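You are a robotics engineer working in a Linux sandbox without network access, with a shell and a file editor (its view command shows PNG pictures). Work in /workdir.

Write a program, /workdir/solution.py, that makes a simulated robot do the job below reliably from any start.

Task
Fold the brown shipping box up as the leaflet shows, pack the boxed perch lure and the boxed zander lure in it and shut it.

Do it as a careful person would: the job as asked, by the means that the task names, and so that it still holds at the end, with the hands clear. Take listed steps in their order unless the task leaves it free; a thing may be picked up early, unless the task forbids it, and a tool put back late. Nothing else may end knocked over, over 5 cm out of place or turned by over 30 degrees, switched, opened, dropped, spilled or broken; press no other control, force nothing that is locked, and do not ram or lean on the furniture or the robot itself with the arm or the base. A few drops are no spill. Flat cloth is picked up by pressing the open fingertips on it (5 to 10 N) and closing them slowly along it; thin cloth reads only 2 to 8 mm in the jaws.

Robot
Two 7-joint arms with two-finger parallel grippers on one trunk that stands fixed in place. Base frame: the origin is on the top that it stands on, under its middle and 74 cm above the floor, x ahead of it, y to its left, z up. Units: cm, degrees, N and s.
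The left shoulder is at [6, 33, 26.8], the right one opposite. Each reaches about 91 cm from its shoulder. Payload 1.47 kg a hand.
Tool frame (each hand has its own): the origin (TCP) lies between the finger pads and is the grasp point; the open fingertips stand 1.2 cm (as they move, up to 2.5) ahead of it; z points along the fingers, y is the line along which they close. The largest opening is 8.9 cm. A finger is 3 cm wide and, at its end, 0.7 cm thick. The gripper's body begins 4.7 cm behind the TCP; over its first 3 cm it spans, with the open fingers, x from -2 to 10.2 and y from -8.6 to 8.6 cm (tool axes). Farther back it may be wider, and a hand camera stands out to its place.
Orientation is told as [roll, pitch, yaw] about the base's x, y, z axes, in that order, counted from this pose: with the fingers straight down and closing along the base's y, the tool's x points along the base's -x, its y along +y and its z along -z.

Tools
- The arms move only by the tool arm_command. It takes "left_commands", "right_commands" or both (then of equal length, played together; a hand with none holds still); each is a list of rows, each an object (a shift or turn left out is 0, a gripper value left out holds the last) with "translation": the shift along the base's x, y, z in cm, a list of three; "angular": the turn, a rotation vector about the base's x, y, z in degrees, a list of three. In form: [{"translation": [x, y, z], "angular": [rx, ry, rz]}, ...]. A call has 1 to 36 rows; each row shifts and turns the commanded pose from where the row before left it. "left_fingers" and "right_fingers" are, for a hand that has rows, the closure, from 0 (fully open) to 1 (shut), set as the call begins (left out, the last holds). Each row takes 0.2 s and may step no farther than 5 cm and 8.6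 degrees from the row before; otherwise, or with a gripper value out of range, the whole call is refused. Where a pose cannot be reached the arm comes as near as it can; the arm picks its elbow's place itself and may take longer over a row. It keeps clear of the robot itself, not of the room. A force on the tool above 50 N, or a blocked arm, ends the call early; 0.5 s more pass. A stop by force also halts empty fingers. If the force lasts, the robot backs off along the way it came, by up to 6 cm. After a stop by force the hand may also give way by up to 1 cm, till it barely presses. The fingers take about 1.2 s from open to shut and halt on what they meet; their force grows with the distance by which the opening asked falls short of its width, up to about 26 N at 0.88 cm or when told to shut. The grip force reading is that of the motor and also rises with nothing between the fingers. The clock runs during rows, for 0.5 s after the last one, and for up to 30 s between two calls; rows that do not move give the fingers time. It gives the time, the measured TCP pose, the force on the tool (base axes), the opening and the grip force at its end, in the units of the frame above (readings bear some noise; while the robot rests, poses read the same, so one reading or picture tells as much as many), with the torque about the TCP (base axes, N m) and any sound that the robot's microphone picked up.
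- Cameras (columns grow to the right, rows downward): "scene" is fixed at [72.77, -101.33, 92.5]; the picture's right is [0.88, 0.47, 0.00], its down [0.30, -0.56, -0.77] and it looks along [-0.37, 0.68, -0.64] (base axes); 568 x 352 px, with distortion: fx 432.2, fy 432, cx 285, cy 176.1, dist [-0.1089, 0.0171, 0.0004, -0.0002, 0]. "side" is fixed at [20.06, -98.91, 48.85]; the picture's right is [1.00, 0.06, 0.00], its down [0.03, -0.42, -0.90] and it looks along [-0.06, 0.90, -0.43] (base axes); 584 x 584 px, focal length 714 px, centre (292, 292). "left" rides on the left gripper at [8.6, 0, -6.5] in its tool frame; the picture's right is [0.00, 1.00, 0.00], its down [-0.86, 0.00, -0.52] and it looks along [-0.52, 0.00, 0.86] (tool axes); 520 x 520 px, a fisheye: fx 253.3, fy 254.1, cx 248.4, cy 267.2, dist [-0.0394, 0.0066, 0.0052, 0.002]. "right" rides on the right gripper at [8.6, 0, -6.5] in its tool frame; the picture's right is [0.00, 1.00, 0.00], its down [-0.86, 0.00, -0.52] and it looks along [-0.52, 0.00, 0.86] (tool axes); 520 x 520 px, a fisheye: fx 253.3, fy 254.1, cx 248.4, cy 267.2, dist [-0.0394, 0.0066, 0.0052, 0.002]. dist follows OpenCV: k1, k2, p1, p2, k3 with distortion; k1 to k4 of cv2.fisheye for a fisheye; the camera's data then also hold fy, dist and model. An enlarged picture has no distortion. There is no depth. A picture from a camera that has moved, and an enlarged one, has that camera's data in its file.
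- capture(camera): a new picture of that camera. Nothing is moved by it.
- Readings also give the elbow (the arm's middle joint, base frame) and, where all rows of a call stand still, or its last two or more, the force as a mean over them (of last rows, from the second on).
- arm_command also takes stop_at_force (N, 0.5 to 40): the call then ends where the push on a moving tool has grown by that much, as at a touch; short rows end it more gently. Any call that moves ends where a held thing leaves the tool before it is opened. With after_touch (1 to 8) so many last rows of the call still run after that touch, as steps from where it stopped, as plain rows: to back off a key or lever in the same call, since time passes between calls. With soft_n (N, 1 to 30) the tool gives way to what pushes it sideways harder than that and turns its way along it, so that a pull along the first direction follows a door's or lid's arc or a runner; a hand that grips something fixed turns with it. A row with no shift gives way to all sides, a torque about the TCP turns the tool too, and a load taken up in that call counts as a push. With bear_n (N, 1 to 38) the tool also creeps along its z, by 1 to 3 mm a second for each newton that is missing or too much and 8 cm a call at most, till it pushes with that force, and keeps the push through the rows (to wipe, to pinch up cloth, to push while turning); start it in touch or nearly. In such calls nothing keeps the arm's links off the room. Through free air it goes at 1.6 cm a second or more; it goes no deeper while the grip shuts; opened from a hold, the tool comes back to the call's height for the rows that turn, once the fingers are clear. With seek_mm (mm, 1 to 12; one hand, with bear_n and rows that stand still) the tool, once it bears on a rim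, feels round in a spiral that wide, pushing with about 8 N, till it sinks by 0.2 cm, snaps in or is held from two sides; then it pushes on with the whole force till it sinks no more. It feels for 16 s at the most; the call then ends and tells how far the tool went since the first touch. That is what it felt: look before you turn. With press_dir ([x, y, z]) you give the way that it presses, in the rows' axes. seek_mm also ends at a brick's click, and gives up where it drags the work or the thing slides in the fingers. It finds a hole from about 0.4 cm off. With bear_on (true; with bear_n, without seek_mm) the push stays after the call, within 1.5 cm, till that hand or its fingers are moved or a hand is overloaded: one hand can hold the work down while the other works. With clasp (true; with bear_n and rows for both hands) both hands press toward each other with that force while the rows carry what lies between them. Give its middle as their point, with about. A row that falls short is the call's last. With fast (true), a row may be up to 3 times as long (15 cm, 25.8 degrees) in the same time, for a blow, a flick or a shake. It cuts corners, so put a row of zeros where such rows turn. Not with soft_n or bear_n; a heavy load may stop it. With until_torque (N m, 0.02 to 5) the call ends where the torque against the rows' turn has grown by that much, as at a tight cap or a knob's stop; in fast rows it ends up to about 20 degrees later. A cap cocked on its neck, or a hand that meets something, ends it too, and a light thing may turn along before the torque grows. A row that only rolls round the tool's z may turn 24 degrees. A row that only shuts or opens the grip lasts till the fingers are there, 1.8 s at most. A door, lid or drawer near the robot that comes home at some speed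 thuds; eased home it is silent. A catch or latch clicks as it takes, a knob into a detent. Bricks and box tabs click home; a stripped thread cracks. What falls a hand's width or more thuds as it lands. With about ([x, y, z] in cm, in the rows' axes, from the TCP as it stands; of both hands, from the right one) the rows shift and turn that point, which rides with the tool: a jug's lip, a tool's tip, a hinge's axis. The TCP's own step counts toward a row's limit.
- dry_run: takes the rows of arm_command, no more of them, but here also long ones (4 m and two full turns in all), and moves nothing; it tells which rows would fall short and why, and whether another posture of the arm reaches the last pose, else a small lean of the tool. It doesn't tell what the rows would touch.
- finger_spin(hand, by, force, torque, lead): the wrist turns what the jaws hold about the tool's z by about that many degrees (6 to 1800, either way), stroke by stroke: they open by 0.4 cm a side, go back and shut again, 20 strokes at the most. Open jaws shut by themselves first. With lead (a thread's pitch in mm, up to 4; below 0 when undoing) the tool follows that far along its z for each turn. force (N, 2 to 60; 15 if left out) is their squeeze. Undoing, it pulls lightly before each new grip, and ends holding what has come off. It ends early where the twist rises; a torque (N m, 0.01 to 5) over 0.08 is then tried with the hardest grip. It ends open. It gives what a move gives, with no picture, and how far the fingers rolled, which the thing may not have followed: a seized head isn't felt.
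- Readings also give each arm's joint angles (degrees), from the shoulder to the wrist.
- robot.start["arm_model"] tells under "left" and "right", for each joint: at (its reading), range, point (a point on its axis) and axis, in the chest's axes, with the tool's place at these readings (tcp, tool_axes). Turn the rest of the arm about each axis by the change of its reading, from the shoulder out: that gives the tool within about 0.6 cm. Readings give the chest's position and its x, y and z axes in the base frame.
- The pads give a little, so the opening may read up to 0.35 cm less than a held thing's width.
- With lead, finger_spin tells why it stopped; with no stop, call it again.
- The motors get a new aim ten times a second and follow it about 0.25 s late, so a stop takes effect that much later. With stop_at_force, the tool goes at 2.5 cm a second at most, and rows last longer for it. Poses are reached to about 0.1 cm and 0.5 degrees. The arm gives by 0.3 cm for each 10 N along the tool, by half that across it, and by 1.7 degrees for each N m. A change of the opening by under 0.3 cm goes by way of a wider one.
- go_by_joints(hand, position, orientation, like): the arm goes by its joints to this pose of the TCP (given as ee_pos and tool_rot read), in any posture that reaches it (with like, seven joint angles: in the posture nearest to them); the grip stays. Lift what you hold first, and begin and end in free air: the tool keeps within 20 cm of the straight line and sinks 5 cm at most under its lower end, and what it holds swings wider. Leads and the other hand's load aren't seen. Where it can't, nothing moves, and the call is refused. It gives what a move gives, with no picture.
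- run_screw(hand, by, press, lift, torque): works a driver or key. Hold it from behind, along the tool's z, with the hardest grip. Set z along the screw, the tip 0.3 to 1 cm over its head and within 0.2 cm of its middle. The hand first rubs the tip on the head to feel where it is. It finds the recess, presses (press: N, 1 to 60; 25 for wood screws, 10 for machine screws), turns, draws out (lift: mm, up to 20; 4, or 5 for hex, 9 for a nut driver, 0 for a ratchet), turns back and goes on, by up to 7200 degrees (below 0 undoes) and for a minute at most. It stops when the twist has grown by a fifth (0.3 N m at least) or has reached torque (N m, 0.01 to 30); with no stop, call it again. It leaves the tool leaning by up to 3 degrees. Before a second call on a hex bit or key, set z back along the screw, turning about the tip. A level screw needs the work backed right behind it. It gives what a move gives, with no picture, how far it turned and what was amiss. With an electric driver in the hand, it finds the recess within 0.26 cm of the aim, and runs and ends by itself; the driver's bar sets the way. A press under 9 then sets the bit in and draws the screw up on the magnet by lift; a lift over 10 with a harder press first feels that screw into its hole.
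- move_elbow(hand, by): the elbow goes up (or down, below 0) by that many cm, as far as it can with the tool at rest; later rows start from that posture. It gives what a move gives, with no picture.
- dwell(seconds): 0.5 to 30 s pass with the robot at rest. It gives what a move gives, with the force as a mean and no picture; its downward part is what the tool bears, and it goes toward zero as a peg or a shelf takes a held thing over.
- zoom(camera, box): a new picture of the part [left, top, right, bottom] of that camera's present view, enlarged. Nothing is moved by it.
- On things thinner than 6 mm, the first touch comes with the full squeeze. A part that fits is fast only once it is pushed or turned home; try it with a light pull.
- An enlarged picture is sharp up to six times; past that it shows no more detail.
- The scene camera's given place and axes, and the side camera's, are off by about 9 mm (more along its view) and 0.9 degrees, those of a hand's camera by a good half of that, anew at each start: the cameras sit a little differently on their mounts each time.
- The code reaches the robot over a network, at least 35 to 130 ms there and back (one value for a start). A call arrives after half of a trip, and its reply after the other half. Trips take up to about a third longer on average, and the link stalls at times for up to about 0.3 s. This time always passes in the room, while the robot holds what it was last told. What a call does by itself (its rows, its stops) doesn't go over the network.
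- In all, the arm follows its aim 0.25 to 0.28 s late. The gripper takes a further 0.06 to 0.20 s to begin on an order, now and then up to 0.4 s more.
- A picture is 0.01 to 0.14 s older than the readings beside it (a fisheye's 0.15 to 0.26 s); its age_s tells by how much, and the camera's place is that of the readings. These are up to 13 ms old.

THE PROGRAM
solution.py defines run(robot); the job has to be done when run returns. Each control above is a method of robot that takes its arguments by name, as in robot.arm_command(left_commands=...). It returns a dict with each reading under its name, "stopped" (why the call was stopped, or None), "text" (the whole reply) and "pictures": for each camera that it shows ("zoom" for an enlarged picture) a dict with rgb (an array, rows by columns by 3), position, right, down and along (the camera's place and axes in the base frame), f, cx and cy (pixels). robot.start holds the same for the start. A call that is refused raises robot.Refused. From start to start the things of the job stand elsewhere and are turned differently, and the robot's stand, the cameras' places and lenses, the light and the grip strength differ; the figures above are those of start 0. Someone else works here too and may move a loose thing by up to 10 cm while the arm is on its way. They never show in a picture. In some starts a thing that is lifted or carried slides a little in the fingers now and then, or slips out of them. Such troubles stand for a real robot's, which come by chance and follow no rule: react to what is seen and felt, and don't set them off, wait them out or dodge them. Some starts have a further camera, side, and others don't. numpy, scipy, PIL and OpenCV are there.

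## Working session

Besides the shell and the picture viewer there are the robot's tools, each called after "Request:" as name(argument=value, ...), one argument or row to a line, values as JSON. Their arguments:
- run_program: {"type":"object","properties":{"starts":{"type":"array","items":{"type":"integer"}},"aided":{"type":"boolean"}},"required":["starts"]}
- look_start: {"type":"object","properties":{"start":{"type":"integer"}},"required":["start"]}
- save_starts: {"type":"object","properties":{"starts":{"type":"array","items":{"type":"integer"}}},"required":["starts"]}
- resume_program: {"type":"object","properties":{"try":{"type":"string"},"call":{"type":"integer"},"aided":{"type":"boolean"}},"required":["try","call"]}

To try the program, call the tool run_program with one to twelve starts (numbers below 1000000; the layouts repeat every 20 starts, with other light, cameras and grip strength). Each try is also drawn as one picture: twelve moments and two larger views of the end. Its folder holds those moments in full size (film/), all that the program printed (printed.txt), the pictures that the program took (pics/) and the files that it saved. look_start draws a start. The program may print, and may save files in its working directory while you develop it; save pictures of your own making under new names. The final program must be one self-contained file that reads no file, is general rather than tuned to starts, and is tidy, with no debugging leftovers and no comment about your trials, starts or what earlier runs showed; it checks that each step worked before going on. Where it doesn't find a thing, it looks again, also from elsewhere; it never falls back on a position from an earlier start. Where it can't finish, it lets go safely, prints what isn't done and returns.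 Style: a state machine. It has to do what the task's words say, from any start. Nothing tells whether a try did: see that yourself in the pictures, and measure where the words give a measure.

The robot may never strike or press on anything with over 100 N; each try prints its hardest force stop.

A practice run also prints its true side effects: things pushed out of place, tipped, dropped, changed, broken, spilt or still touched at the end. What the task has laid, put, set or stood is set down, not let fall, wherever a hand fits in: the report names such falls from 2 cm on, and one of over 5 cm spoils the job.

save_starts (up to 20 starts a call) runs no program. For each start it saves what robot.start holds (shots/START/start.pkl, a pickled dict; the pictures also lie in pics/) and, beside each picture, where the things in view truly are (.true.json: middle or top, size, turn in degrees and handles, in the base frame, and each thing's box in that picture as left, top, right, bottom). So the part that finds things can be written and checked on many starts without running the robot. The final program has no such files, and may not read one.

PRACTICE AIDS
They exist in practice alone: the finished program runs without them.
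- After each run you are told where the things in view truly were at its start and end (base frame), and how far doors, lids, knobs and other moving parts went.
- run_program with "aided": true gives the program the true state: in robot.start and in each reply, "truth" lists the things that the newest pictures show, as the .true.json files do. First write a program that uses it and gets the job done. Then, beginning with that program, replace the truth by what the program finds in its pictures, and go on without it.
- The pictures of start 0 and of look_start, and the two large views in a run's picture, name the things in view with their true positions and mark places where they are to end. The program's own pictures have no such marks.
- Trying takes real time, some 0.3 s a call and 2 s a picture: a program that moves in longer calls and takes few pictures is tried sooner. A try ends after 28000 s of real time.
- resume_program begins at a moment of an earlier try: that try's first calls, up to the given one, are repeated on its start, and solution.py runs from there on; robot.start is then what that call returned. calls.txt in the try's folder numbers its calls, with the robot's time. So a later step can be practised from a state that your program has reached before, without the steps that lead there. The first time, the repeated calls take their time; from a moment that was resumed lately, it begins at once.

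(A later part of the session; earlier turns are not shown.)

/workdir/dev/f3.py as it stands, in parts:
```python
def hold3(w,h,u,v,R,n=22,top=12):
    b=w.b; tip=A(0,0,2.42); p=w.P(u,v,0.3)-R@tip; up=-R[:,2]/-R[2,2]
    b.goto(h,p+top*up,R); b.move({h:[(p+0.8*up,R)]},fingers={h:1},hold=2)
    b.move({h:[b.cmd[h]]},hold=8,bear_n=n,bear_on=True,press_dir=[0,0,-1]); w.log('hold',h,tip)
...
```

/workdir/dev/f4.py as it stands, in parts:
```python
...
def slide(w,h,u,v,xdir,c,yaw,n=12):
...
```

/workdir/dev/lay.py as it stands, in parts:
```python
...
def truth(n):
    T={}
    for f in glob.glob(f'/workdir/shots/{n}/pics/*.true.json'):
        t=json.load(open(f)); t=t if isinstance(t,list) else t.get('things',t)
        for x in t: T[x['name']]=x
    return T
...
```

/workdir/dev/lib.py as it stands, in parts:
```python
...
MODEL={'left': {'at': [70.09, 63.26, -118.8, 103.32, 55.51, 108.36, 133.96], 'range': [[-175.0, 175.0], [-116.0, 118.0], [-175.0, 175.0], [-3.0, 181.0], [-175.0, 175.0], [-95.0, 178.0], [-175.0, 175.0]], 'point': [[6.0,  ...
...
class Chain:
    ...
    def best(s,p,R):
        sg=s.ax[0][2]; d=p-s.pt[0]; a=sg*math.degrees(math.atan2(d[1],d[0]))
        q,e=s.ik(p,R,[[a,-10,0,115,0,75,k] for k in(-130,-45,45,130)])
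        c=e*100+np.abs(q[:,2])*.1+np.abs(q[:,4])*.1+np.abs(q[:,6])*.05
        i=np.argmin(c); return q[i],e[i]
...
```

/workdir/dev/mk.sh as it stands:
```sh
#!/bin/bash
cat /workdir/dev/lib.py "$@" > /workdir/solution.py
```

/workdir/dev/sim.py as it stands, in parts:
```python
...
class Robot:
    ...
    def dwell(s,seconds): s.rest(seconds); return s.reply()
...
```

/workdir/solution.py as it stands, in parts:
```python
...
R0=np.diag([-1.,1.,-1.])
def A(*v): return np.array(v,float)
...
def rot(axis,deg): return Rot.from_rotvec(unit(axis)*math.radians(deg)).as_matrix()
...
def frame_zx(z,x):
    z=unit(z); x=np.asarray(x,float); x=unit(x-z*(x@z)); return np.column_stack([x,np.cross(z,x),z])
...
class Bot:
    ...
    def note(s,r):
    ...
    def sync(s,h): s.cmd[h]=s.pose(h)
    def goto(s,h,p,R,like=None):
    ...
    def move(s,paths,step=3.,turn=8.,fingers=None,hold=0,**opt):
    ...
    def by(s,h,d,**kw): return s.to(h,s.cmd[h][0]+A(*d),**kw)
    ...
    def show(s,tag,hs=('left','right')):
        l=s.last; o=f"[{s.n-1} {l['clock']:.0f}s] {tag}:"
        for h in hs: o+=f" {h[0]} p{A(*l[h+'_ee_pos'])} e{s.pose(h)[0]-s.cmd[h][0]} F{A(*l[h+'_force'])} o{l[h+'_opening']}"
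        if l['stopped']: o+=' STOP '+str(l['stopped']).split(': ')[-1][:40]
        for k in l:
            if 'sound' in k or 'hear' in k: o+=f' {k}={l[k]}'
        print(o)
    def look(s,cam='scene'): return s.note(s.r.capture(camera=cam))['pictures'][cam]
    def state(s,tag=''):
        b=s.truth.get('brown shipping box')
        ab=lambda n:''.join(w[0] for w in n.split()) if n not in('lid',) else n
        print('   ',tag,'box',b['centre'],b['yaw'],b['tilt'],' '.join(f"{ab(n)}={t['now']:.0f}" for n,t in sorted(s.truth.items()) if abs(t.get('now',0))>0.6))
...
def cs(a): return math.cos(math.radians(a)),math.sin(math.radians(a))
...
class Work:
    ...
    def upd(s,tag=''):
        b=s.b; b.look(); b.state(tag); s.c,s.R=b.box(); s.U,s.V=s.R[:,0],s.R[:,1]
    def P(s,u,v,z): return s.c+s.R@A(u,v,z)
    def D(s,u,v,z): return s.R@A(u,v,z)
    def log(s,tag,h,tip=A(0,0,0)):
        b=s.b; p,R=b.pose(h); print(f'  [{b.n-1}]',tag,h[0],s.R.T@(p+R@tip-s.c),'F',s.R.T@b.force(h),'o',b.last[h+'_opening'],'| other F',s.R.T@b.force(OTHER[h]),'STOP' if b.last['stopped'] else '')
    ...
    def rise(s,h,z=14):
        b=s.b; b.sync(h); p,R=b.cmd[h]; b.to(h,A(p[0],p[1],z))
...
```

View /workdir/runs/030_start15/film.png

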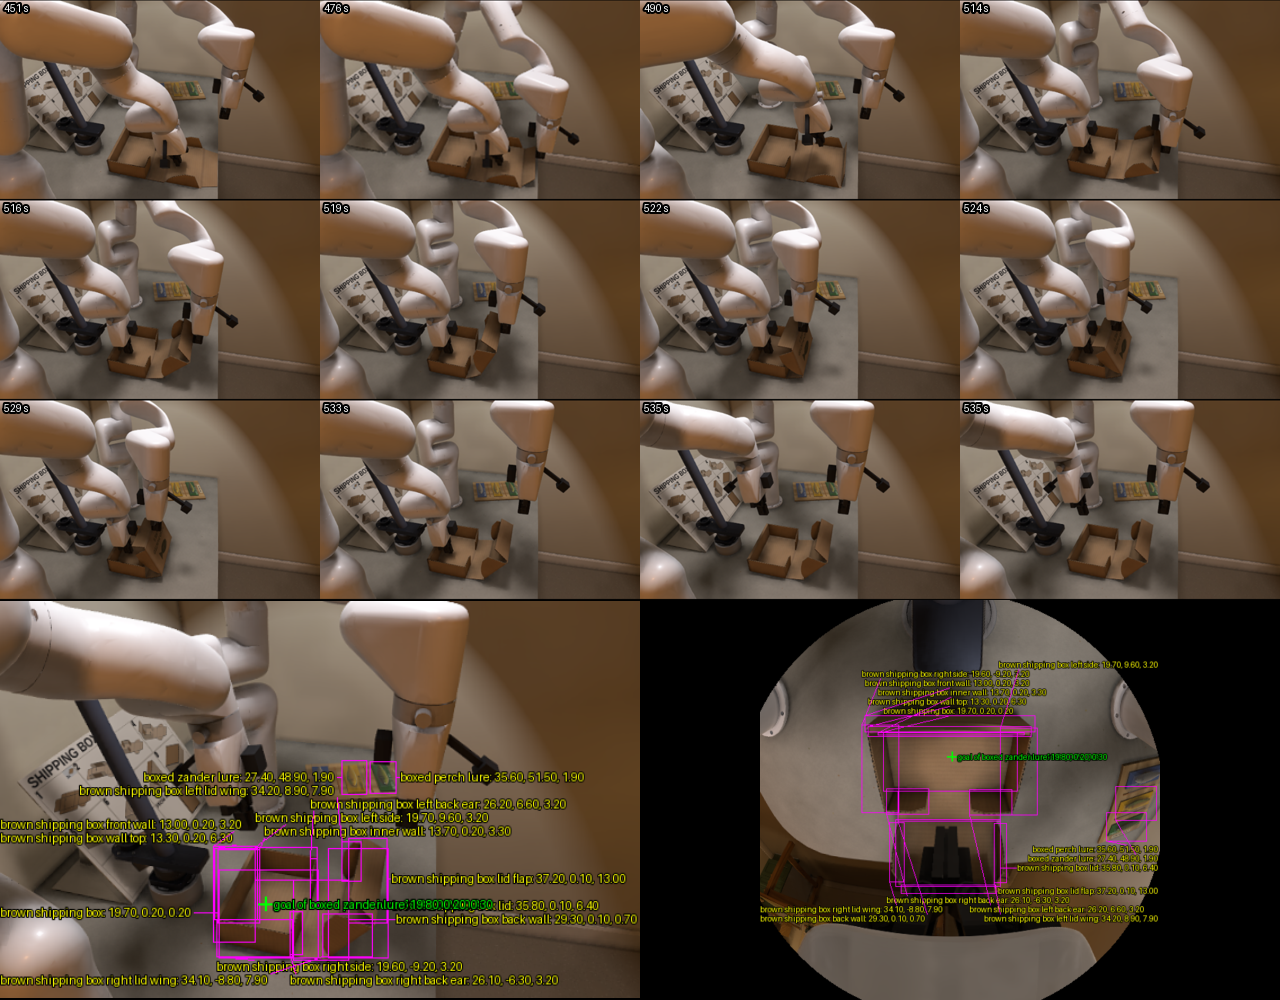

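View /workdir/tmp/lay0.png

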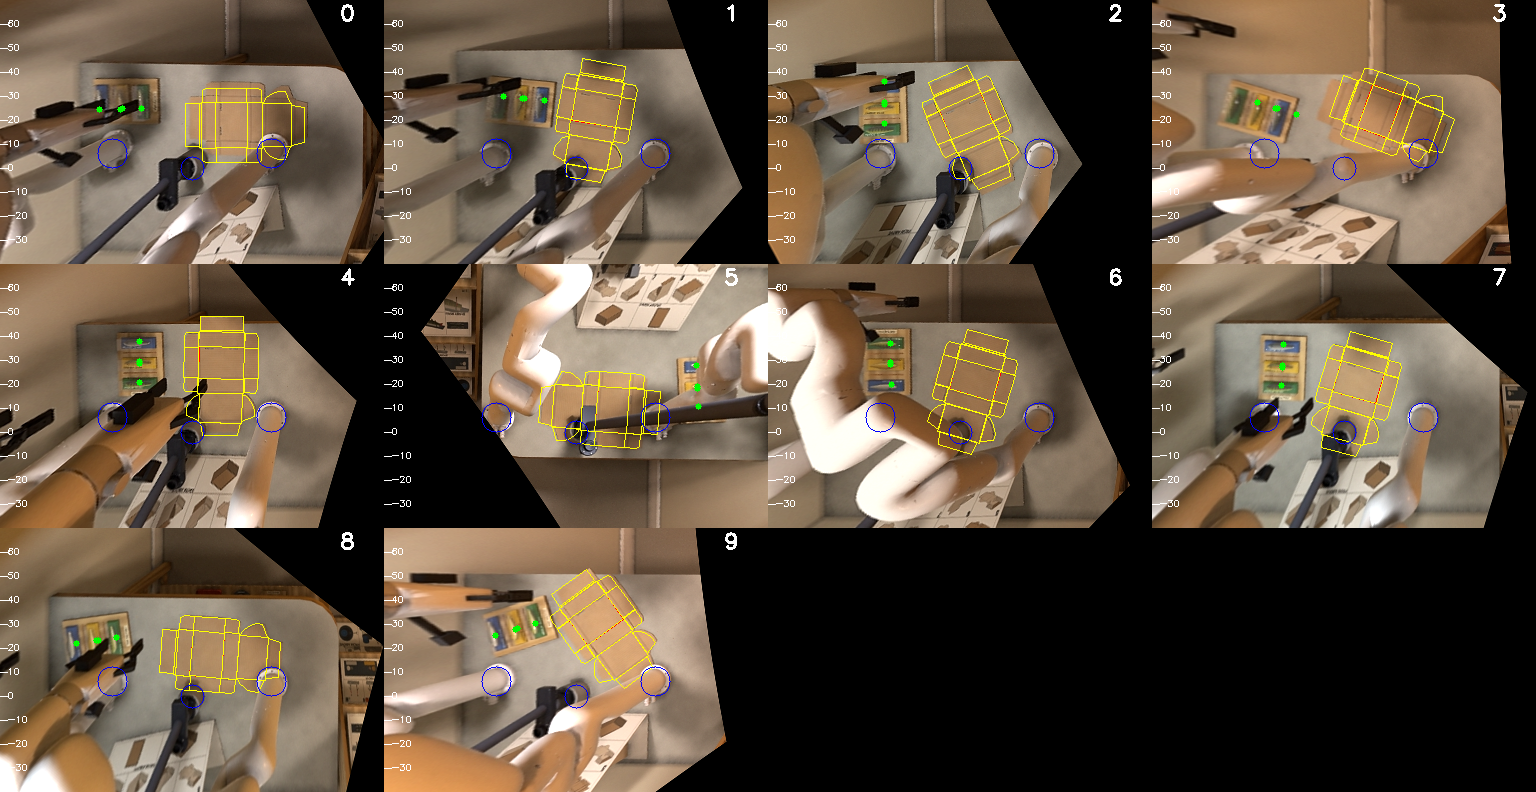

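View /workdir/tmp/lay1.png

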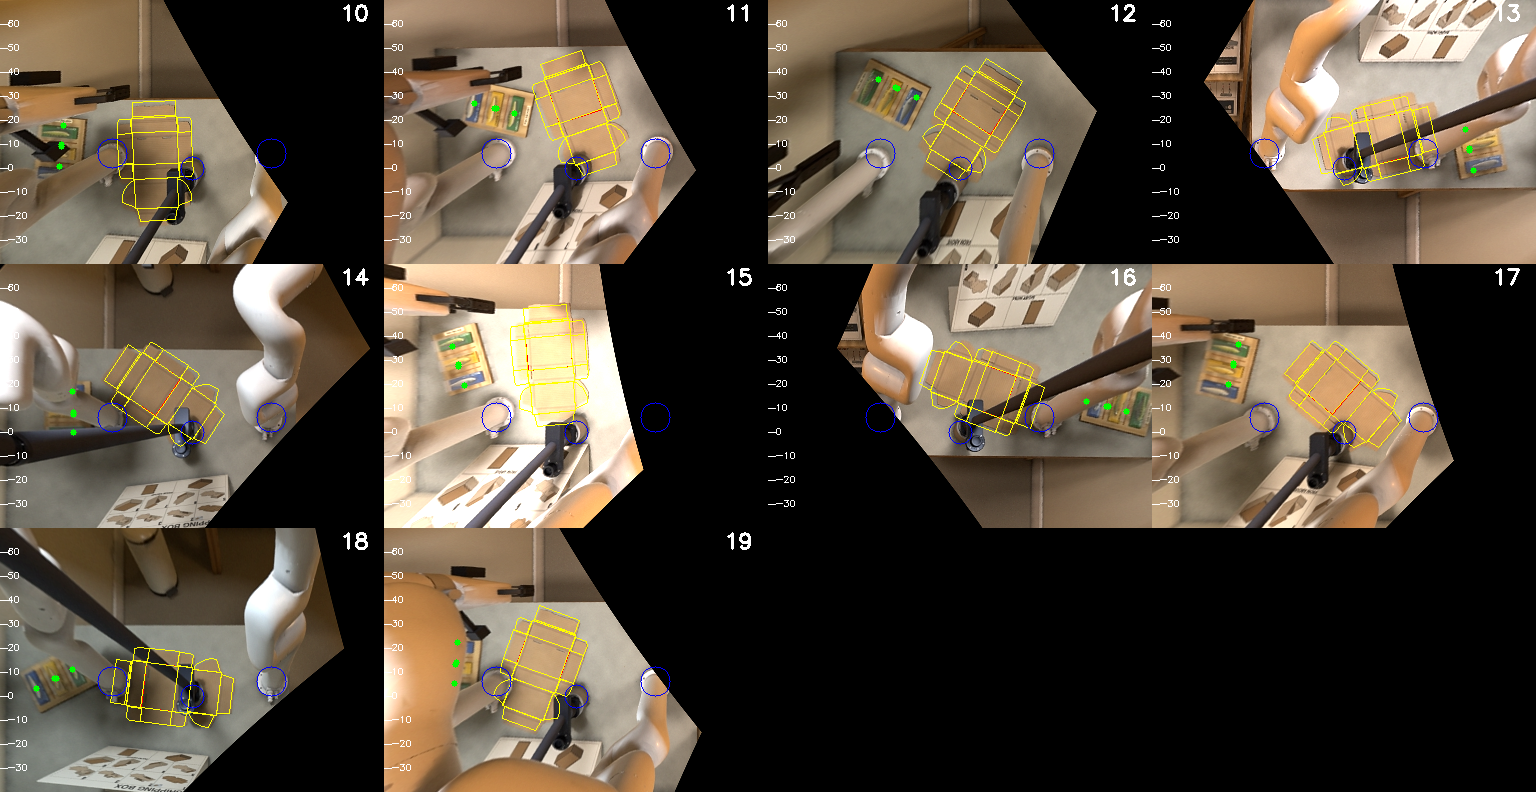

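```bash
cd /workdir; cat > dev/f6.py <<'EOF'
def back6(w,h):
    b=w.b; O=w.V; H=w.P(0,6.65,0); L=18.55
    R=frame_zx(-Z,O); tip=A(0,0,2.42)-1.55*R.T@O
    def at(r,z,lean=0):
        Q=rot(np.cross(Z,O),lean)@R
        return H+O*r+Z*z-Q@tip,Q
    cur=lambda:((b.cmd[h][0]+R@tip-H)@O,(b.cmd[h][0]+R@tip)[2])
    def st(t): w.log(t,h,tip); b.look(); b.state()
    b.goto(h,*at(L+1.5,10)); b.move({h:[at(L+0.8,0.6)]},fingers={h:1},hold=2)
    b.move({h:[at(L+0.8,-0.3)]},step=0.1,stop_at_force=2); w.log('down',h,tip)
    b.move({h:[at(L-0.4,cur()[1])]},step=0.1,stop_at_force=2); w.log('edge',h,tip)
    r,z0=cur(); arc=lambda a:at(r*cs(a)[0],z0+r*cs(a)[1])
    b.move({h:[arc(0)]*3+[arc(a) for a in np.r_[1:16:1.]]},bear_n=4,press_dir=list(-O)); st('a15')
    p=b.cmd[h][0]-arc(15)[0]
    b.move({h:[(arc(a)[0]+p,R) for a in np.r_[16:33:1.]]},bear_n=3,press_dir=list(-O)); st('a32')
    r,z=cur(); r=math.hypot(r,z); print('r',r)
    def on(a,lean,d): return at(r*cs(a)[0]-d*cs(lean)[1],r*cs(a)[1]-d*cs(lean)[0],lean)
    b.move({h:[on(35,8,0.2),on(38,16,0.6),on(42,24,1.0),on(47,30,1.5),on(55,35,2)]},turn=3,step=1,hold=2); st('a55')
    b.move({h:[on(a,90-a+min(a-55,15),2) for a in np.r_[60:96:5.]]},step=1,hold=2); st('a95')
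    b.note(b.r.dwell(seconds=4)); st('dw')
    b.move({h:[on(a,min(105-a,50),2) for a in np.r_[85:44:-10.]]+[at(22,14,30),at(22,24,0)]},step=2,hold=2); st('rel')
def shut6(w,h,g,s=5,lean=10):
    b=w.b; O=w.V
    Rg=rot(w.U,lean)@frame_zx(-Z,-w.V); tg=A(-1.55,0,2.42); pg=w.P(0,-5.7,6.4+1.1*math.tan(math.radians(lean)))-Rg@tg
    b.goto(g,pg+8*Z,Rg); b.move({g:[(pg+0.6*Z,Rg)]},fingers={g:1},hold=4)
    b.move({g:[b.cmd[g]]},hold=8,bear_n=22,bear_on=True,press_dir=[0,0,-1]); w.log('hold',g,tg)
    R=frame_zx(-Z,O); tip=A(-1.55,0,2.42)
    def st(t): w.log(t,h,tip); b.look(); b.state()
    def at(bw,lid,lean,s=s,gap=0.15):
        t=bw+lid; Q=rot(np.cross(Z,O),lean)@R
        return w.P(0,6.65+6.1*cs(bw)[0]+s*cs(t)[0]+gap*cs(t)[1],0.15+6.1*cs(bw)[1]+s*cs(t)[1]-gap*cs(t)[0])-Q@tip,Q
    p,Q=at(42,0,52); b.goto(h,p-12*Q[:,2]+3*Z,Q); b.move({h:[at(42,0,52,s+8),at(42,0,52)]},step=2,hold=1); st('behind')
    b.move({h:[at(a,3*(a-42)/48,52-(a-42)*0.5) for a in np.r_[50:91:8.]]},step=0.8,hold=2); st('bw90')
    for lo,hi in((3,23),(23,33),(33,43),(43,53),(53,60),(60,68),(68,78)):
        q=b.move({h:[at(90,a,28-a*0.2) for a in np.linspace(lo,hi,5)[1:]]},step=0.3,hold=2,stop_at_force=15); st(f'l{hi}')
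        if q['stopped']: return
    b.sync(g); b.move({g:[(b.cmd[g][0]+w.D(0,-1,1),Rg),(b.cmd[g][0]+w.D(0,-6,8),Rg)]},step=1); st('away')
    for a in(85,90,93):
        q=b.move({h:[at(90,a,12)]},step=0.2,hold=4,stop_at_force=15); st(f'l{a}'); b.show('x')
    b.note(b.r.dwell(seconds=4)); b.by(h,8*Z,step=1); st('free'); b.note(b.r.dwell(seconds=5)); st('end')
EOF
cat > dev/e18.py <<'EOF'
def run(robot):
    b=Bot(robot); w=Work(b)
    hold3(w,'right',0,-2.5,rot(w.U,10)@frame_zx(-Z,-w.V),n=22)
    back6(w,'left'); w.rise('right',16); w.upd('back')
    if b.truth['back wall']['now']<40: return
    b.goto('left',A(40,25,25),R0)
    slide(w,'right',0,-6.3,-w.U,(27,0),0,n=3)
    shut6(w,'left','right')
EOF
dev/mk.sh dev/f1.py dev/f2.py dev/f3.py dev/f4.py dev/f5.py dev/f6.py dev/e18.py; python -c "import ast;ast.parse(open('solution.py').read())"
```

```text
(no output)
```

Request:
resume_program(
  try="029_start15",
  call=281,
  aided=true,
)

```text
start 15: the program ran to its end; ended at 536 s after 22 calls; force stops 0; side effects: none; picture: runs/031_start15/film.png
truly, at the start (base frame, cm): brown shipping box middle [33.1, 11.2, 0.2], turned 95.0 degrees; boxed perch lure middle [35.6, 51.5, 1.9], turned 107.0 degrees; brown shipping box inside top [33.0, 11.2, 0.3], turned 95.0 degrees; boxed zander lure middle [27.4, 48.9, 1.9], turned 107.0 degrees; brown shipping box left front ear middle [43.4, -0.4, 0.2], turned to -0.0 degrees (shut 90.0, open 0.0); order board middle [28.2, 49.1, 0.6], turned 107.0 degrees; brown shipping box wall top middle [46.2, 12.3, 0.2], turned to -0.0 degrees (shut 90.0, open 0.0); brown shipping box front wall middle [42.8, 12.0, 0.2], turned to -0.0 degrees (shut 90.0, open 0.0); brown shipping box inner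 wall middle [49.5, 12.6, 0.2], turned to -0.0 degrees (shut 90.0, open 0.0); brown shipping box left side middle [34.2, -1.2, 0.2], turned to -0.0 degrees (shut 90.0, open 0.0); brown shipping box right front ear middle [41.3, 24.4, 0.2], turned to -0.0 degrees (shut 90.0, open 0.0); boxed roach lure middle [19.2, 46.3, 1.9], turned 107.0 degrees; brown shipping box right side middle [32.1, 23.6, 0.2], turned to -0.0 degrees (shut 90.0, open 0.0); brown shipping box left back ear middle [25.0, -2.0, 0.2], turned to 0.0 degrees (shut 90.0, open 0.0); brown shipping box back wall middle [23.4, 10.3, 0.2], turned to -0.0 degrees (shut 90.0, open 0.0); brown shipping box right back ear middle [22.8, 22.8, 0.2], turned to 0.0 degrees (shut 90.0, open 0.0)
truly, at the end (base frame, cm): brown shipping box middle [19.7, 0.2, 0.2], turned -90.0 degrees; boxed perch lure middle [35.6, 51.5, 1.9], turned 107.0 degrees; brown shipping box inside top [19.9, 0.2, 0.3], turned -90.0 degrees; boxed zander lure middle [27.4, 48.9, 1.9], turned 107.0 degrees; brown shipping box wall top middle [13.4, 0.2, 6.3], turned to 85.2 degrees (shut 90.0, open 0.0); brown shipping box inner wall middle [13.8, 0.2, 3.3], turned to 94.1 degrees (shut 90.0, open 0.0); brown shipping box front wall middle [13.1, 0.2, 3.2], turned to 89.6 degrees (shut 90.0, open 0.0); brown shipping box right side middle [19.7, -9.2, 3.2], turned to 89.7 degrees (shut 90.0, open 0.0); brown shipping box left side middle [19.8, 9.6, 3.2], turned to 89.7 degrees (shut 90.0, open 0.0); brown shipping box right back ear middle [26.1, -6.3, 3.2], turned to 87.7 degrees (shut 90.0, open 0.0); brown shipping box left back ear middle [26.3, 6.6, 3.2], turned to 85.6 degrees (shut 90.0, open 0.0); brown shipping box back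 wall middle [29.5, 0.1, 0.2], turned to 0.1 degrees (shut 90.0, open 0.0); brown shipping box lid flap middle [45.0, 0.1, 2.8], turned to 86.6 degrees (shut 90.0, open 0.0); brown shipping box lid middle [38.7, 0.1, 0.2], turned to -0.1 degrees (shut 90.0, open 0.0); brown shipping box right lid wing middle [38.9, -8.7, 2.4], turned to 92.7 degrees (shut 90.0, open 0.0); brown shipping box left lid wing middle [39.0, 8.9, 2.4], turned to 92.6 degrees (shut 90.0, open 0.0)
truly, parts that move: brown shipping box left front ear turns from 90 (shut) to 0 (open) degrees: -0 at the start, -0 to -0 on the way, -0 at the end; brown shipping box wall top turns from 90 (shut) to 0 (open) degrees: -0 at the start, -0 to 85.2 on the way, 85.2 at the end; brown shipping box front wall turns from 90 (shut) to 0 (open) degrees: -0 at the start, -0 to 89.6 on the way, 89.6 at the end; brown shipping box inner wall turns from 90 (shut) to 0 (open) degrees: -0 at the start, -0 to 94.1 on the way, 94.1 at the end; brown shipping box left side turns from 90 (shut) to 0 (open) degrees: -0 at the start, -0 to 89.8 on the way, 89.7 at the end; brown shipping box right front ear turns from 90 (shut) to 0 (open) degrees: -0 at the start, -0 to -0 on the way, -0 at the end; brown shipping box right side turns from 90 (shut) to 0 (open) degrees: -0 at the start, -0 to 89.8 on the way, 89.7 at the end; brown shipping box left back ear turns from 90 (shut) to 0 (open) degrees: 0 at the start, 0 to 85.6 on the way, 85.6 at the end
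     box [19.7, 0.0, 0.2] -90.0 0 fw=90 iw=94 lbe=86 llw=93 ls=90 lf=87 rbe=88 rlw=93 rs=90 wt=85
  [4] hold r [-0.25 -2.77  0.5 ] F [ 6.8 -1.6 20.8] o 0.01 | other F [0.6 0.3 0.3] 
  [7] down l [ 0.01 25.98  0.02] F [ 0.1 -0.5 -0.5] o 0.01 | other F [ 6.7 -0.6 20.9] STOP
  [8] edge l [-0.02 25.74  0.01] F [0.  0.9 0.9] o 0.01 | other F [ 6.2 -1.5 20.1] STOP
  [9] a15 l [-0.03 24.43  4.93] F [-1.6  2.6 -0.3] o 0.01 | other F [ 6.2 -2.2 22.1] 
     box [19.7, 0.1, 0.2] -90.0 0 bw=10 fw=90 iw=94 lbe=86 llw=93 ls=90 lid=8 lf=91 rbe=88 rlw=93 rs=90 wt=85
  [11] a32 l [ 0.   21.4  10.16] F [-0.2 -0.5  0. ] o 0.01 | other F [ 5.6 -1.8 21.8] 
     box [19.7, 0.2, 0.2] -90.0 0 fw=90 iw=94 lbe=86 llw=93 ls=90 lf=87 rbe=88 rlw=93 rs=90 wt=85
r 17.91312647194788
  [13] a55 l [-0.1  15.85 12.95] F [-0.1  0.  -1. ] o 0.01 | other F [ 5.8 -2.3 22.4] 
     box [19.7, 0.2, 0.2] -90.0 0 fw=90 iw=94 lbe=86 llw=93 ls=90 lf=87 rbe=88 rlw=93 rs=90 wt=85
  [15] a95 l [-0.07  4.78 15.92] F [-0.3 -0.6  0.6] o 0.01 | other F [ 4.8 -1.5 21.5] 
     box [19.7, 0.2, 0.2] -90.0 0 fw=90 iw=94 lbe=86 llw=93 ls=90 lf=87 rbe=88 rlw=93 rs=90 wt=85
  [17] dw l [-0.07  4.79 15.92] F [-0.4 -0.4  0.8] o 0.01 | other F [ 6.  -1.5 21.8] 
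     box [19.7, 0.2, 0.2] -90.0 0 fw=90 iw=94 lbe=86 llw=93 ls=90 lf=87 rbe=88 rlw=93 rs=90 wt=85
  [19] rel l [-0.03 28.64 24.01] F [ 0.5 -0.   0.8] o 0.01 | other F [ 5.4 -0.1 20.8] 
     box [19.7, 0.2, 0.2] -90.0 0 fw=90 iw=94 lbe=86 llw=93 ls=90 lf=87 rbe=88 rlw=93 rs=90 wt=85
    back box [19.7, 0.2, 0.2] -90.0 0 fw=90 iw=94 lbe=86 llw=93 ls=90 lf=87 rbe=88 rlw=93 rs=90 wt=85
```

```bash
cd /workdir; cat >> dev/f6.py <<'EOF'
def back7(w,h,sg,lean=42,top=88):
    b=w.b; H=w.P(0,6.65,0.15); p=w.P(sg*8.97,18.9,3.9); R=rot(w.U,-lean)@frame_zx(-Z,-w.V)
    at=lambda a,d=0:(H+rot(w.U,a)@(p-d*R[:,2]-H),rot(w.U,a)@R)
    def st(t): w.log(t,h); b.look(); b.state()
    b.goto(h,*at(0,11)); b.move({h:[at(0,6)]},fingers={h:1-2.6/8.9},hold=3); b.move({h:[at(0)]},step=1.5)
    b.move({h:[at(0)]},fingers={h:1},hold=3); st('pinch')
    for lo,hi in((0,25),(25,55),(55,top)):
        b.move({h:[at(a) for a in np.linspace(lo,hi,8)[1:]]},hold=2); st(f'a{hi}')
    b.note(b.r.dwell(seconds=4))
    b.move({h:[at(a) for a in np.linspace(top,52,8)[1:]]}); b.move({h:[at(52)]},fingers={h:1-2.6/8.9},hold=3); st('open')
    b.move({h:[at(52,12)]}); st('rel')
EOF
cat > dev/e18.py <<'EOF'
def run(robot):
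    b=Bot(robot); w=Work(b)
    hold3(w,'right',3.0,-2.0,rot(w.V,6)@rot(w.U,6)@frame_zx(-Z,-w.V),n=22)
    back7(w,'left',-1); w.rise('right',16); w.upd('back')
    if b.truth['back wall']['now']<40: return
    b.goto('left',A(40,25,28),R0)
    slide(w,'right',0,-6.3,-w.U,(27,0),0,n=3)
    shut6(w,'left','right')
EOF
dev/mk.sh dev/f1.py dev/f2.py dev/f3.py dev/f4.py dev/f5.py dev/f6.py dev/e18.py; python -c "import ast;ast.parse(open('solution.py').read())"
```

```text
(no output)
```

Request:
resume_program(
  try="029_start15",
  call=281,
  aided=true,
)

```text
start 15: the program ran to its end; ended at 531 s after 23 calls; force stops 0; side effects: none; picture: runs/032_start15/film.png
truly, at the start (base frame, cm): brown shipping box middle [33.1, 11.2, 0.2], turned 95.0 degrees; boxed perch lure middle [35.6, 51.5, 1.9], turned 107.0 degrees; brown shipping box inside top [33.0, 11.2, 0.3], turned 95.0 degrees; boxed zander lure middle [27.4, 48.9, 1.9], turned 107.0 degrees; brown shipping box left front ear middle [43.4, -0.4, 0.2], turned to -0.0 degrees (shut 90.0, open 0.0); order board middle [28.2, 49.1, 0.6], turned 107.0 degrees; brown shipping box wall top middle [46.2, 12.3, 0.2], turned to -0.0 degrees (shut 90.0, open 0.0); brown shipping box front wall middle [42.8, 12.0, 0.2], turned to -0.0 degrees (shut 90.0, open 0.0); brown shipping box inner wall middle [49.5, 12.6, 0.2], turned to -0.0 degrees (shut 90.0, open 0.0); brown shipping box left side middle [34.2, -1.2, 0.2], turned to -0.0 degrees (shut 90.0, open 0.0); brown shipping box right front ear middle [41.3, 24.4, 0.2], turned to -0.0 degrees (shut 90.0, open 0.0); boxed roach lure middle [19.2, 46.3, 1.9], turned 107.0 degrees; brown shipping box right side middle [32.1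, 23.6, 0.2], turned to -0.0 degrees (shut 90.0, open 0.0); brown shipping box left back ear middle [25.0, -2.0, 0.2], turned to 0.0 degrees (shut 90.0, open 0.0); brown shipping box back wall middle [23.4, 10.3, 0.2], turned to -0.0 degrees (shut 90.0, open 0.0); brown shipping box right back ear middle [22.8, 22.8, 0.2], turned to 0.0 degrees (shut 90.0, open 0.0)
truly, at the end (base frame, cm): brown shipping box middle [19.7, 0.2, 0.2], turned -91.0 degrees; boxed perch lure middle [35.6, 51.5, 1.9], turned 107.0 degrees; brown shipping box inside top [19.9, 0.2, 0.3], turned -91.0 degrees; boxed zander lure middle [27.4, 48.9, 1.9], turned 107.0 degrees; brown shipping box wall top middle [13.3, 0.3, 6.3], turned to 85.2 degrees (shut 90.0, open 0.0); brown shipping box inner wall middle [13.7, 0.3, 3.3], turned to 94.1 degrees (shut 90.0, open 0.0); brown shipping box front wall middle [13.0, 0.3, 3.2], turned to 89.6 degrees (shut 90.0, open 0.0); brown shipping box right side middle [19.6, -9.2, 3.2], turned to 89.7 degrees (shut 90.0, open 0.0); brown shipping box right back ear middle [26.1, -6.4, 3.2], turned to 87.9 degrees (shut 90.0, open 0.0); brown shipping box left lid wing middle [34.9, 8.9, 9.7], turned to 90.8 degrees (shut 90.0, open 0.0); brown shipping box lid flap middle [39.3, 0.0, 13.7], turned to 86.6 degrees (shut 90.0, open 0.0); brown shipping box back wall middle [28.7, 0.1, 2.1], turned to 39.0 degrees (shut 90.0, open 0.0); brown shipping box left side middle [19.8, 9.6, 3.2], turned to 89.7 degrees (shut 90.0, open 0.0); brown shipping box left back ear middle [26.3, 6.6, 3.2], turned to 86.1 degrees (shut 90.0, open 0.0); brown shipping box right lid wing middle [34.7, -8.8, 9.7], turned to 92.7 degrees (shut 90.0, open 0.0); brown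 shipping box lid middle [36.0, 0.0, 7.8], turned to -1.0 degrees (shut 90.0, open 0.0)
truly, parts that move: brown shipping box left front ear turns from 90 (shut) to 0 (open) degrees: -0 at the start, -0 to -0 on the way, -0 at the end; brown shipping box wall top turns from 90 (shut) to 0 (open) degrees: -0 at the start, -0 to 85.2 on the way, 85.2 at the end; brown shipping box front wall turns from 90 (shut) to 0 (open) degrees: -0 at the start, -0 to 89.6 on the way, 89.6 at the end; brown shipping box inner wall turns from 90 (shut) to 0 (open) degrees: -0 at the start, -0 to 94.1 on the way, 94.1 at the end; brown shipping box left side turns from 90 (shut) to 0 (open) degrees: -0 at the start, -0 to 89.8 on the way, 89.7 at the end; brown shipping box right front ear turns from 90 (shut) to 0 (open) degrees: -0 at the start, -0 to -0 on the way, -0 at the end; brown shipping box right side turns from 90 (shut) to 0 (open) degrees: -0 at the start, -0 to 89.8 on the way, 89.7 at the end; brown shipping box left back ear turns from 90 (shut) to 0 (open) degrees: 0 at the start, 0 to 89.4 on the way, 86.1 at the end
     box [19.7, 0.0, 0.2] -90.0 0 fw=90 iw=94 lbe=86 llw=93 ls=90 lf=87 rbe=88 rlw=93 rs=90 wt=85
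  [4] hold r [ 2.86 -2.14  0.39] F [ 7.8 -0.6 22.2] o 0.01 | other F [0.6 0.3 0.3] 
  [8] pinch l [-8.97 18.94  3.93] F [-2.4  0.3  0.6] o 0.28 | other F [ 6.6 -1.3 21. ] 
     box [19.7, 0.1, 0.2] -90.0 0 fw=90 iw=94 lbe=86 llw=90 ls=90 lf=87 rbe=88 rlw=93 rs=90 wt=85
  [10] a25 l [-9.02 16.22  8.65] F [-2.5  0.3 -2.5] o 0.28 | other F [ 8.   1.  22.7] 
     box [19.7, 0.2, 0.2] -90.0 0 bw=24 fw=90 iw=94 lbe=86 llw=90 ls=90 lid=1 lf=87 rbe=88 rlw=93 rs=90 wt=85
  [12] a55 l [-9.   10.64 12.33] F [-3.6  2.4 -2.3] o 0.28 | other F [ 6.7  1.8 23.1] 
     box [19.7, 0.2, 0.2] -90.0 0 bw=55 fw=90 iw=94 lbe=87 llw=91 ls=90 lf=87 rbe=88 rlw=93 rs=90 wt=85
  [14] a88 l [-9.15  3.46 12.48] F [-2.8  1.3 -2.6] o 0.32 | other F [ 6.3  1.  23. ] 
     box [19.7, 0.2, 0.2] -90.0 0 bw=87 fw=90 iw=94 lbe=89 llw=90 ls=90 lid=1 lf=87 rbe=89 rlw=93 rs=90 wt=85
  [18] open l [-8.91 11.32 12.24] F [ 0.7 -0.3 -0.6] o 2.6 | other F [ 6.1  0.3 23.1] 
     box [19.7, 0.2, 0.2] -91.0 0 bw=39 fw=90 iw=94 lbe=86 llw=91 ls=90 lid=-1 lf=87 rbe=88 rlw=93 rs=90 wt=85
  [20] rel l [-8.94  9.3  23.81] F [0.4 1.  0.4] o 2.6 | other F [ 6.2  0.5 24. ] 
     box [19.7, 0.2, 0.2] -91.0 0 bw=39 fw=90 iw=94 lbe=86 llw=91 ls=90 lid=-1 lf=87 rbe=88 rlw=93 rs=90 wt=85
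    back box [19.7, 0.2, 0.2] -91.0 0 bw=39 fw=90 iw=94 lbe=86 llw=91 ls=90 lid=-1 lf=87 rbe=88 rlw=93 rs=90 wt=85
```

```bash
cd /workdir; tail -3 runs/032_start15/calls.txt; python - <<'EOF'
import re
s=open('dev/f6.py').read()
s=s.replace("""    p,Q=at(42,0,52); b.goto(h,p-12*Q[:,2]+3*Z,Q); b.move({h:[at(42,0,52,s+8),at(42,0,52)]},step=2,hold=1); st('behind')
    b.move({h:[at(a,3*(a-42)/48,52-(a-42)*0.5) for a in np.r_[50:91:8.]]},step=0.8,hold=2); st('bw90')""",
"""    p,Q=at(28,0,42,14); b.goto(h,p+10*Z+3*O,Q); b.move({h:[at(28,0,42,14),at(30,0,42,10.5)]},step=2,hold=1,fingers={h:1}); st('behind')
    b.move({h:[at(45,0,42,10.5),at(55,0,42,9.5),at(65,0,42,7),at(75,1,38,5),at(83,2,33),at(90,3,28)]},step=0.8,hold=2); st('bw90')""")
open('dev/f6.py','w').write(s)
EOF
cat > dev/e18.py <<'EOF'
def run(robot):
    b=Bot(robot); w=Work(b)
    b.goto('left',A(40,25,28),R0)
    slide(w,'right',0,-6.3,-w.U,(27,0),1,n=3)
    shut6(w,'left','right')
EOF
dev/mk.sh dev/f1.py dev/f2.py dev/f3.py dev/f4.py dev/f5.py dev/f6.py dev/e18.py
```

```text
302 528.8 s capture
303 530.4 s arm_command
304 530.5 s capture
```

Request:
resume_program(
  try="032_start15",
  call=304,
  aided=true,
)

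```text
start 15: the program crashed; ended at 553 s after 14 calls; force stops 0; side effects: lure box roll is still touched; picture: runs/033_start15/film.png
truly, at the start (base frame, cm): brown shipping box middle [33.1, 11.2, 0.2], turned 95.0 degrees; boxed perch lure middle [35.6, 51.5, 1.9], turned 107.0 degrees; brown shipping box inside top [33.0, 11.2, 0.3], turned 95.0 degrees; boxed zander lure middle [27.4, 48.9, 1.9], turned 107.0 degrees; brown shipping box left front ear middle [43.4, -0.4, 0.2], turned to -0.0 degrees (shut 90.0, open 0.0); order board middle [28.2, 49.1, 0.6], turned 107.0 degrees; brown shipping box wall top middle [46.2, 12.3, 0.2], turned to -0.0 degrees (shut 90.0, open 0.0); brown shipping box front wall middle [42.8, 12.0, 0.2], turned to -0.0 degrees (shut 90.0, open 0.0); brown shipping box inner wall middle [49.5, 12.6, 0.2], turned to -0.0 degrees (shut 90.0, open 0.0); brown shipping box left side middle [34.2, -1.2, 0.2], turned to -0.0 degrees (shut 90.0, open 0.0); brown shipping box right front ear middle [41.3, 24.4, 0.2], turned to -0.0 degrees (shut 90.0, open 0.0); boxed roach lure middle [19.2, 46.3, 1.9], turned 107.0 degrees; brown shipping box right side middle [32.1, 23.6, 0.2], turned to -0.0 degrees (shut 90.0, open 0.0); brown shipping box left back ear middle [25.0, -2.0, 0.2], turned to 0.0 degrees (shut 90.0, open 0.0); brown shipping box back wall middle [23.4, 10.3, 0.2], turned to -0.0 degrees (shut 90.0, open 0.0); brown shipping box right back ear middle [22.8, 22.8, 0.2], turned to 0.0 degrees (shut 90.0, open 0.0)
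truly, at the end (base frame, cm): brown shipping box middle [27.1, 0.1, 0.2], turned -90.0 degrees; boxed perch lure middle [35.6, 51.5, 1.9], turned 107.0 degrees; brown shipping box inside top [27.3, 0.1, 0.3], turned -90.0 degrees; boxed zander lure middle [27.4, 48.9, 1.9], turned 107.0 degrees; brown shipping box wall top middle [20.8, 0.1, 6.3], turned to 85.2 degrees (shut 90.0, open 0.0); brown shipping box front wall middle [20.4, 0.1, 3.2], turned to 89.8 degrees (shut 90.0, open 0.0); brown shipping box inner wall middle [21.1, 0.1, 3.3], turned to 94.1 degrees (shut 90.0, open 0.0); brown shipping box right side middle [27.1, -9.3, 3.2], turned to 89.7 degrees (shut 90.0, open 0.0); brown shipping box left side middle [27.1, 9.5, 3.2], turned to 89.7 degrees (shut 90.0, open 0.0); brown shipping box right back ear middle [33.5, -6.3, 3.2], turned to 87.8 degrees (shut 90.0, open 0.0); brown shipping box left back ear middle [33.6, 6.6, 3.2], turned to 86.0 degrees (shut 90.0, open 0.0); brown shipping box back wall middle [36.2, 0.1, 2.0], turned to 38.1 degrees (shut 90.0, open 0.0); brown shipping box lid middle [43.5, 0.1, 7.6], turned to -1.0 degrees (shut 90.0, open 0.0); brown shipping box left lid wing middle [42.4, 9.1, 9.6], turned to 90.8 degrees (shut 90.0, open 0.0); brown shipping box right lid wing middle [42.4, -8.7, 9.6], turned to 92.6 degrees (shut 90.0, open 0.0); brown shipping box lid flap middle [46.9, 0.1, 13.5], turned to 86.5 degrees (shut 90.0, open 0.0)
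truly, parts that move: brown shipping box left front ear turns from 90 (shut) to 0 (open) degrees: -0 at the start, -0 to -0 on the way, -0 at the end; brown shipping box wall top turns from 90 (shut) to 0 (open) degrees: -0 at the start, -0 to 85.4 on the way, 85.2 at the end; brown shipping box front wall turns from 90 (shut) to 0 (open) degrees: -0 at the start, -0 to 89.8 on the way, 89.8 at the end; brown shipping box inner wall turns from 90 (shut) to 0 (open) degrees: -0 at the start, -0 to 95.1 on the way, 94.1 at the end; brown shipping box left side turns from 90 (shut) to 0 (open) degrees: -0 at the start, -0 to 89.8 on the way, 89.7 at the end; brown shipping box right front ear turns from 90 (shut) to 0 (open) degrees: -0 at the start, -0 to -0 on the way, -0 at the end; brown shipping box right side turns from 90 (shut) to 0 (open) degrees: -0 at the start, -0 to 89.8 on the way, 89.7 at the end; brown shipping box left back ear turns from 90 (shut) to 0 (open) degrees: 0 at the start, 0 to 89.4 on the way, 86 at the end
     box [19.7, 0.2, 0.2] -91.0 0 bw=39 fw=90 iw=94 lbe=86 llw=91 ls=90 lid=-1 lf=87 rbe=88 rlw=93 rs=90 wt=85
  [6] grip r [ 0.06 -6.28  4.93] F [0.3  0.21 0.4 ] o 0.96 | other F [-0.11  0.5  -0.1 ] 
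  [7] slid r [0.25 1.07 5.03] F [-0.69 -0.31  0.  ] o 0.96 | other F [-0.29 -0.51  0.1 ] 
    slid box [27.0, 0.0, 0.2] -90.0 0 bw=38 fw=90 iw=94 lbe=86 llw=91 ls=90 lid=-1 lf=86 rbe=88 rlw=93 rs=90 wt=85
  [13] hold r [-0.06 -5.58  6.52] F [ 7.3 -0.7 23. ] o 0.0 | other F [-0.7  0.6  0.3] 
  IK poor left 5.336695608622496 [ 23.77  78.17  18.24   1.2    5.26 133.26  37.99]
Traceback (most recent call last):
  File "solution.py", line 405, in run
    shut6(w,'left','right')
    ~~~~~^^^^^^^^^^^^^^^^^^
  File "solution.py", line 381, in shut6
    p,Q=at(28,0,42,14); b.goto(h,p+10*Z+3*O,Q); b.move({h:[at(28,0,42,14),at(30,0,42,10.5)]},step=2,hold=1,fingers={h:1}); st('behind')
                        ~~~~~~^^^^^^^^^^^^^^^^
  File "solution.py", line 75, in goto
    r=s.note(s.r.go_by_joints(hand=h,position=[float(x) for x in p],orientation=[float(x) for x in to_rpy(R)],**kw))
             ~~~~~~~~~~~~~~~~^^^^^^^^^^^^^^^^^^^^^^^^^^^^^^^^^^^^^^^^^^^^^^^^^^^^^^^^^^^^^^^^^^^^^^^^^^^^^^^^^^^^^^
Refused: it found no way there; nothing moved
```

```bash
cd /workdir; cat > dev/e18.py <<'EOF'
def run(robot):
    b=Bot(robot); w=Work(b)
    b.goto('left',A(40,38,32),R0)
    slide(w,'right',0,-6.3,-w.U,(27,0),36,n=6)
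    shut6(w,'left','right')
EOF
dev/mk.sh dev/f1.py dev/f2.py dev/f3.py dev/f4.py dev/f5.py dev/f6.py dev/e18.py
cat > /tmp/t.py <<'EOF'
exec(open('/workdir/dev/lib.py').read())
K={h:Chain(MODEL[h],A(0,0,26.8)) for h in MODEL}
Rb=rot(Z,-55); U,V=Rb[:,0],Rb[:,1]; c=A(27,0,0)
for lean,v,z in((42,27.4,19.5),(42,21,8.5),(28,6.6,11),(12,1.6,6.4)):
    Q=rot(np.cross(Z,V),lean)@frame_zx(-Z,V); print(K['left'].best(c+V*v+Z*z-Q@A(-1.55,0,2.42),Q))
Q=rot(U,10)@frame_zx(-Z,-V); print(K['right'].best(c-V*7+Z*9,Q))
EOF
python /tmp/t.py
```

```text
(array([ 3.26, 29.02,  2.93, 85.66, 25.04, 98.38, 37.48]), np.float64(3.4845158469698364e-13))
(array([  7.98,  28.53,   3.57, 105.43,  27.94,  78.98,  32.91]), np.float64(2.042418051628564e-13))
(array([ 31.14,   3.44,   0.49, 132.32,  29.86,  59.8 ,  47.81]), np.float64(1.230920091907658e-13))
(array([ 47.45,   0.79,   0.07, 142.52,  18.78,  39.79,  67.71]), np.float64(1.5710542302141294e-12))
(array([  61.75,  -17.98,    2.03,  163.91,   -9.68,   25.58, -142.85]), np.float64(1.0498128172853623e-11))
```

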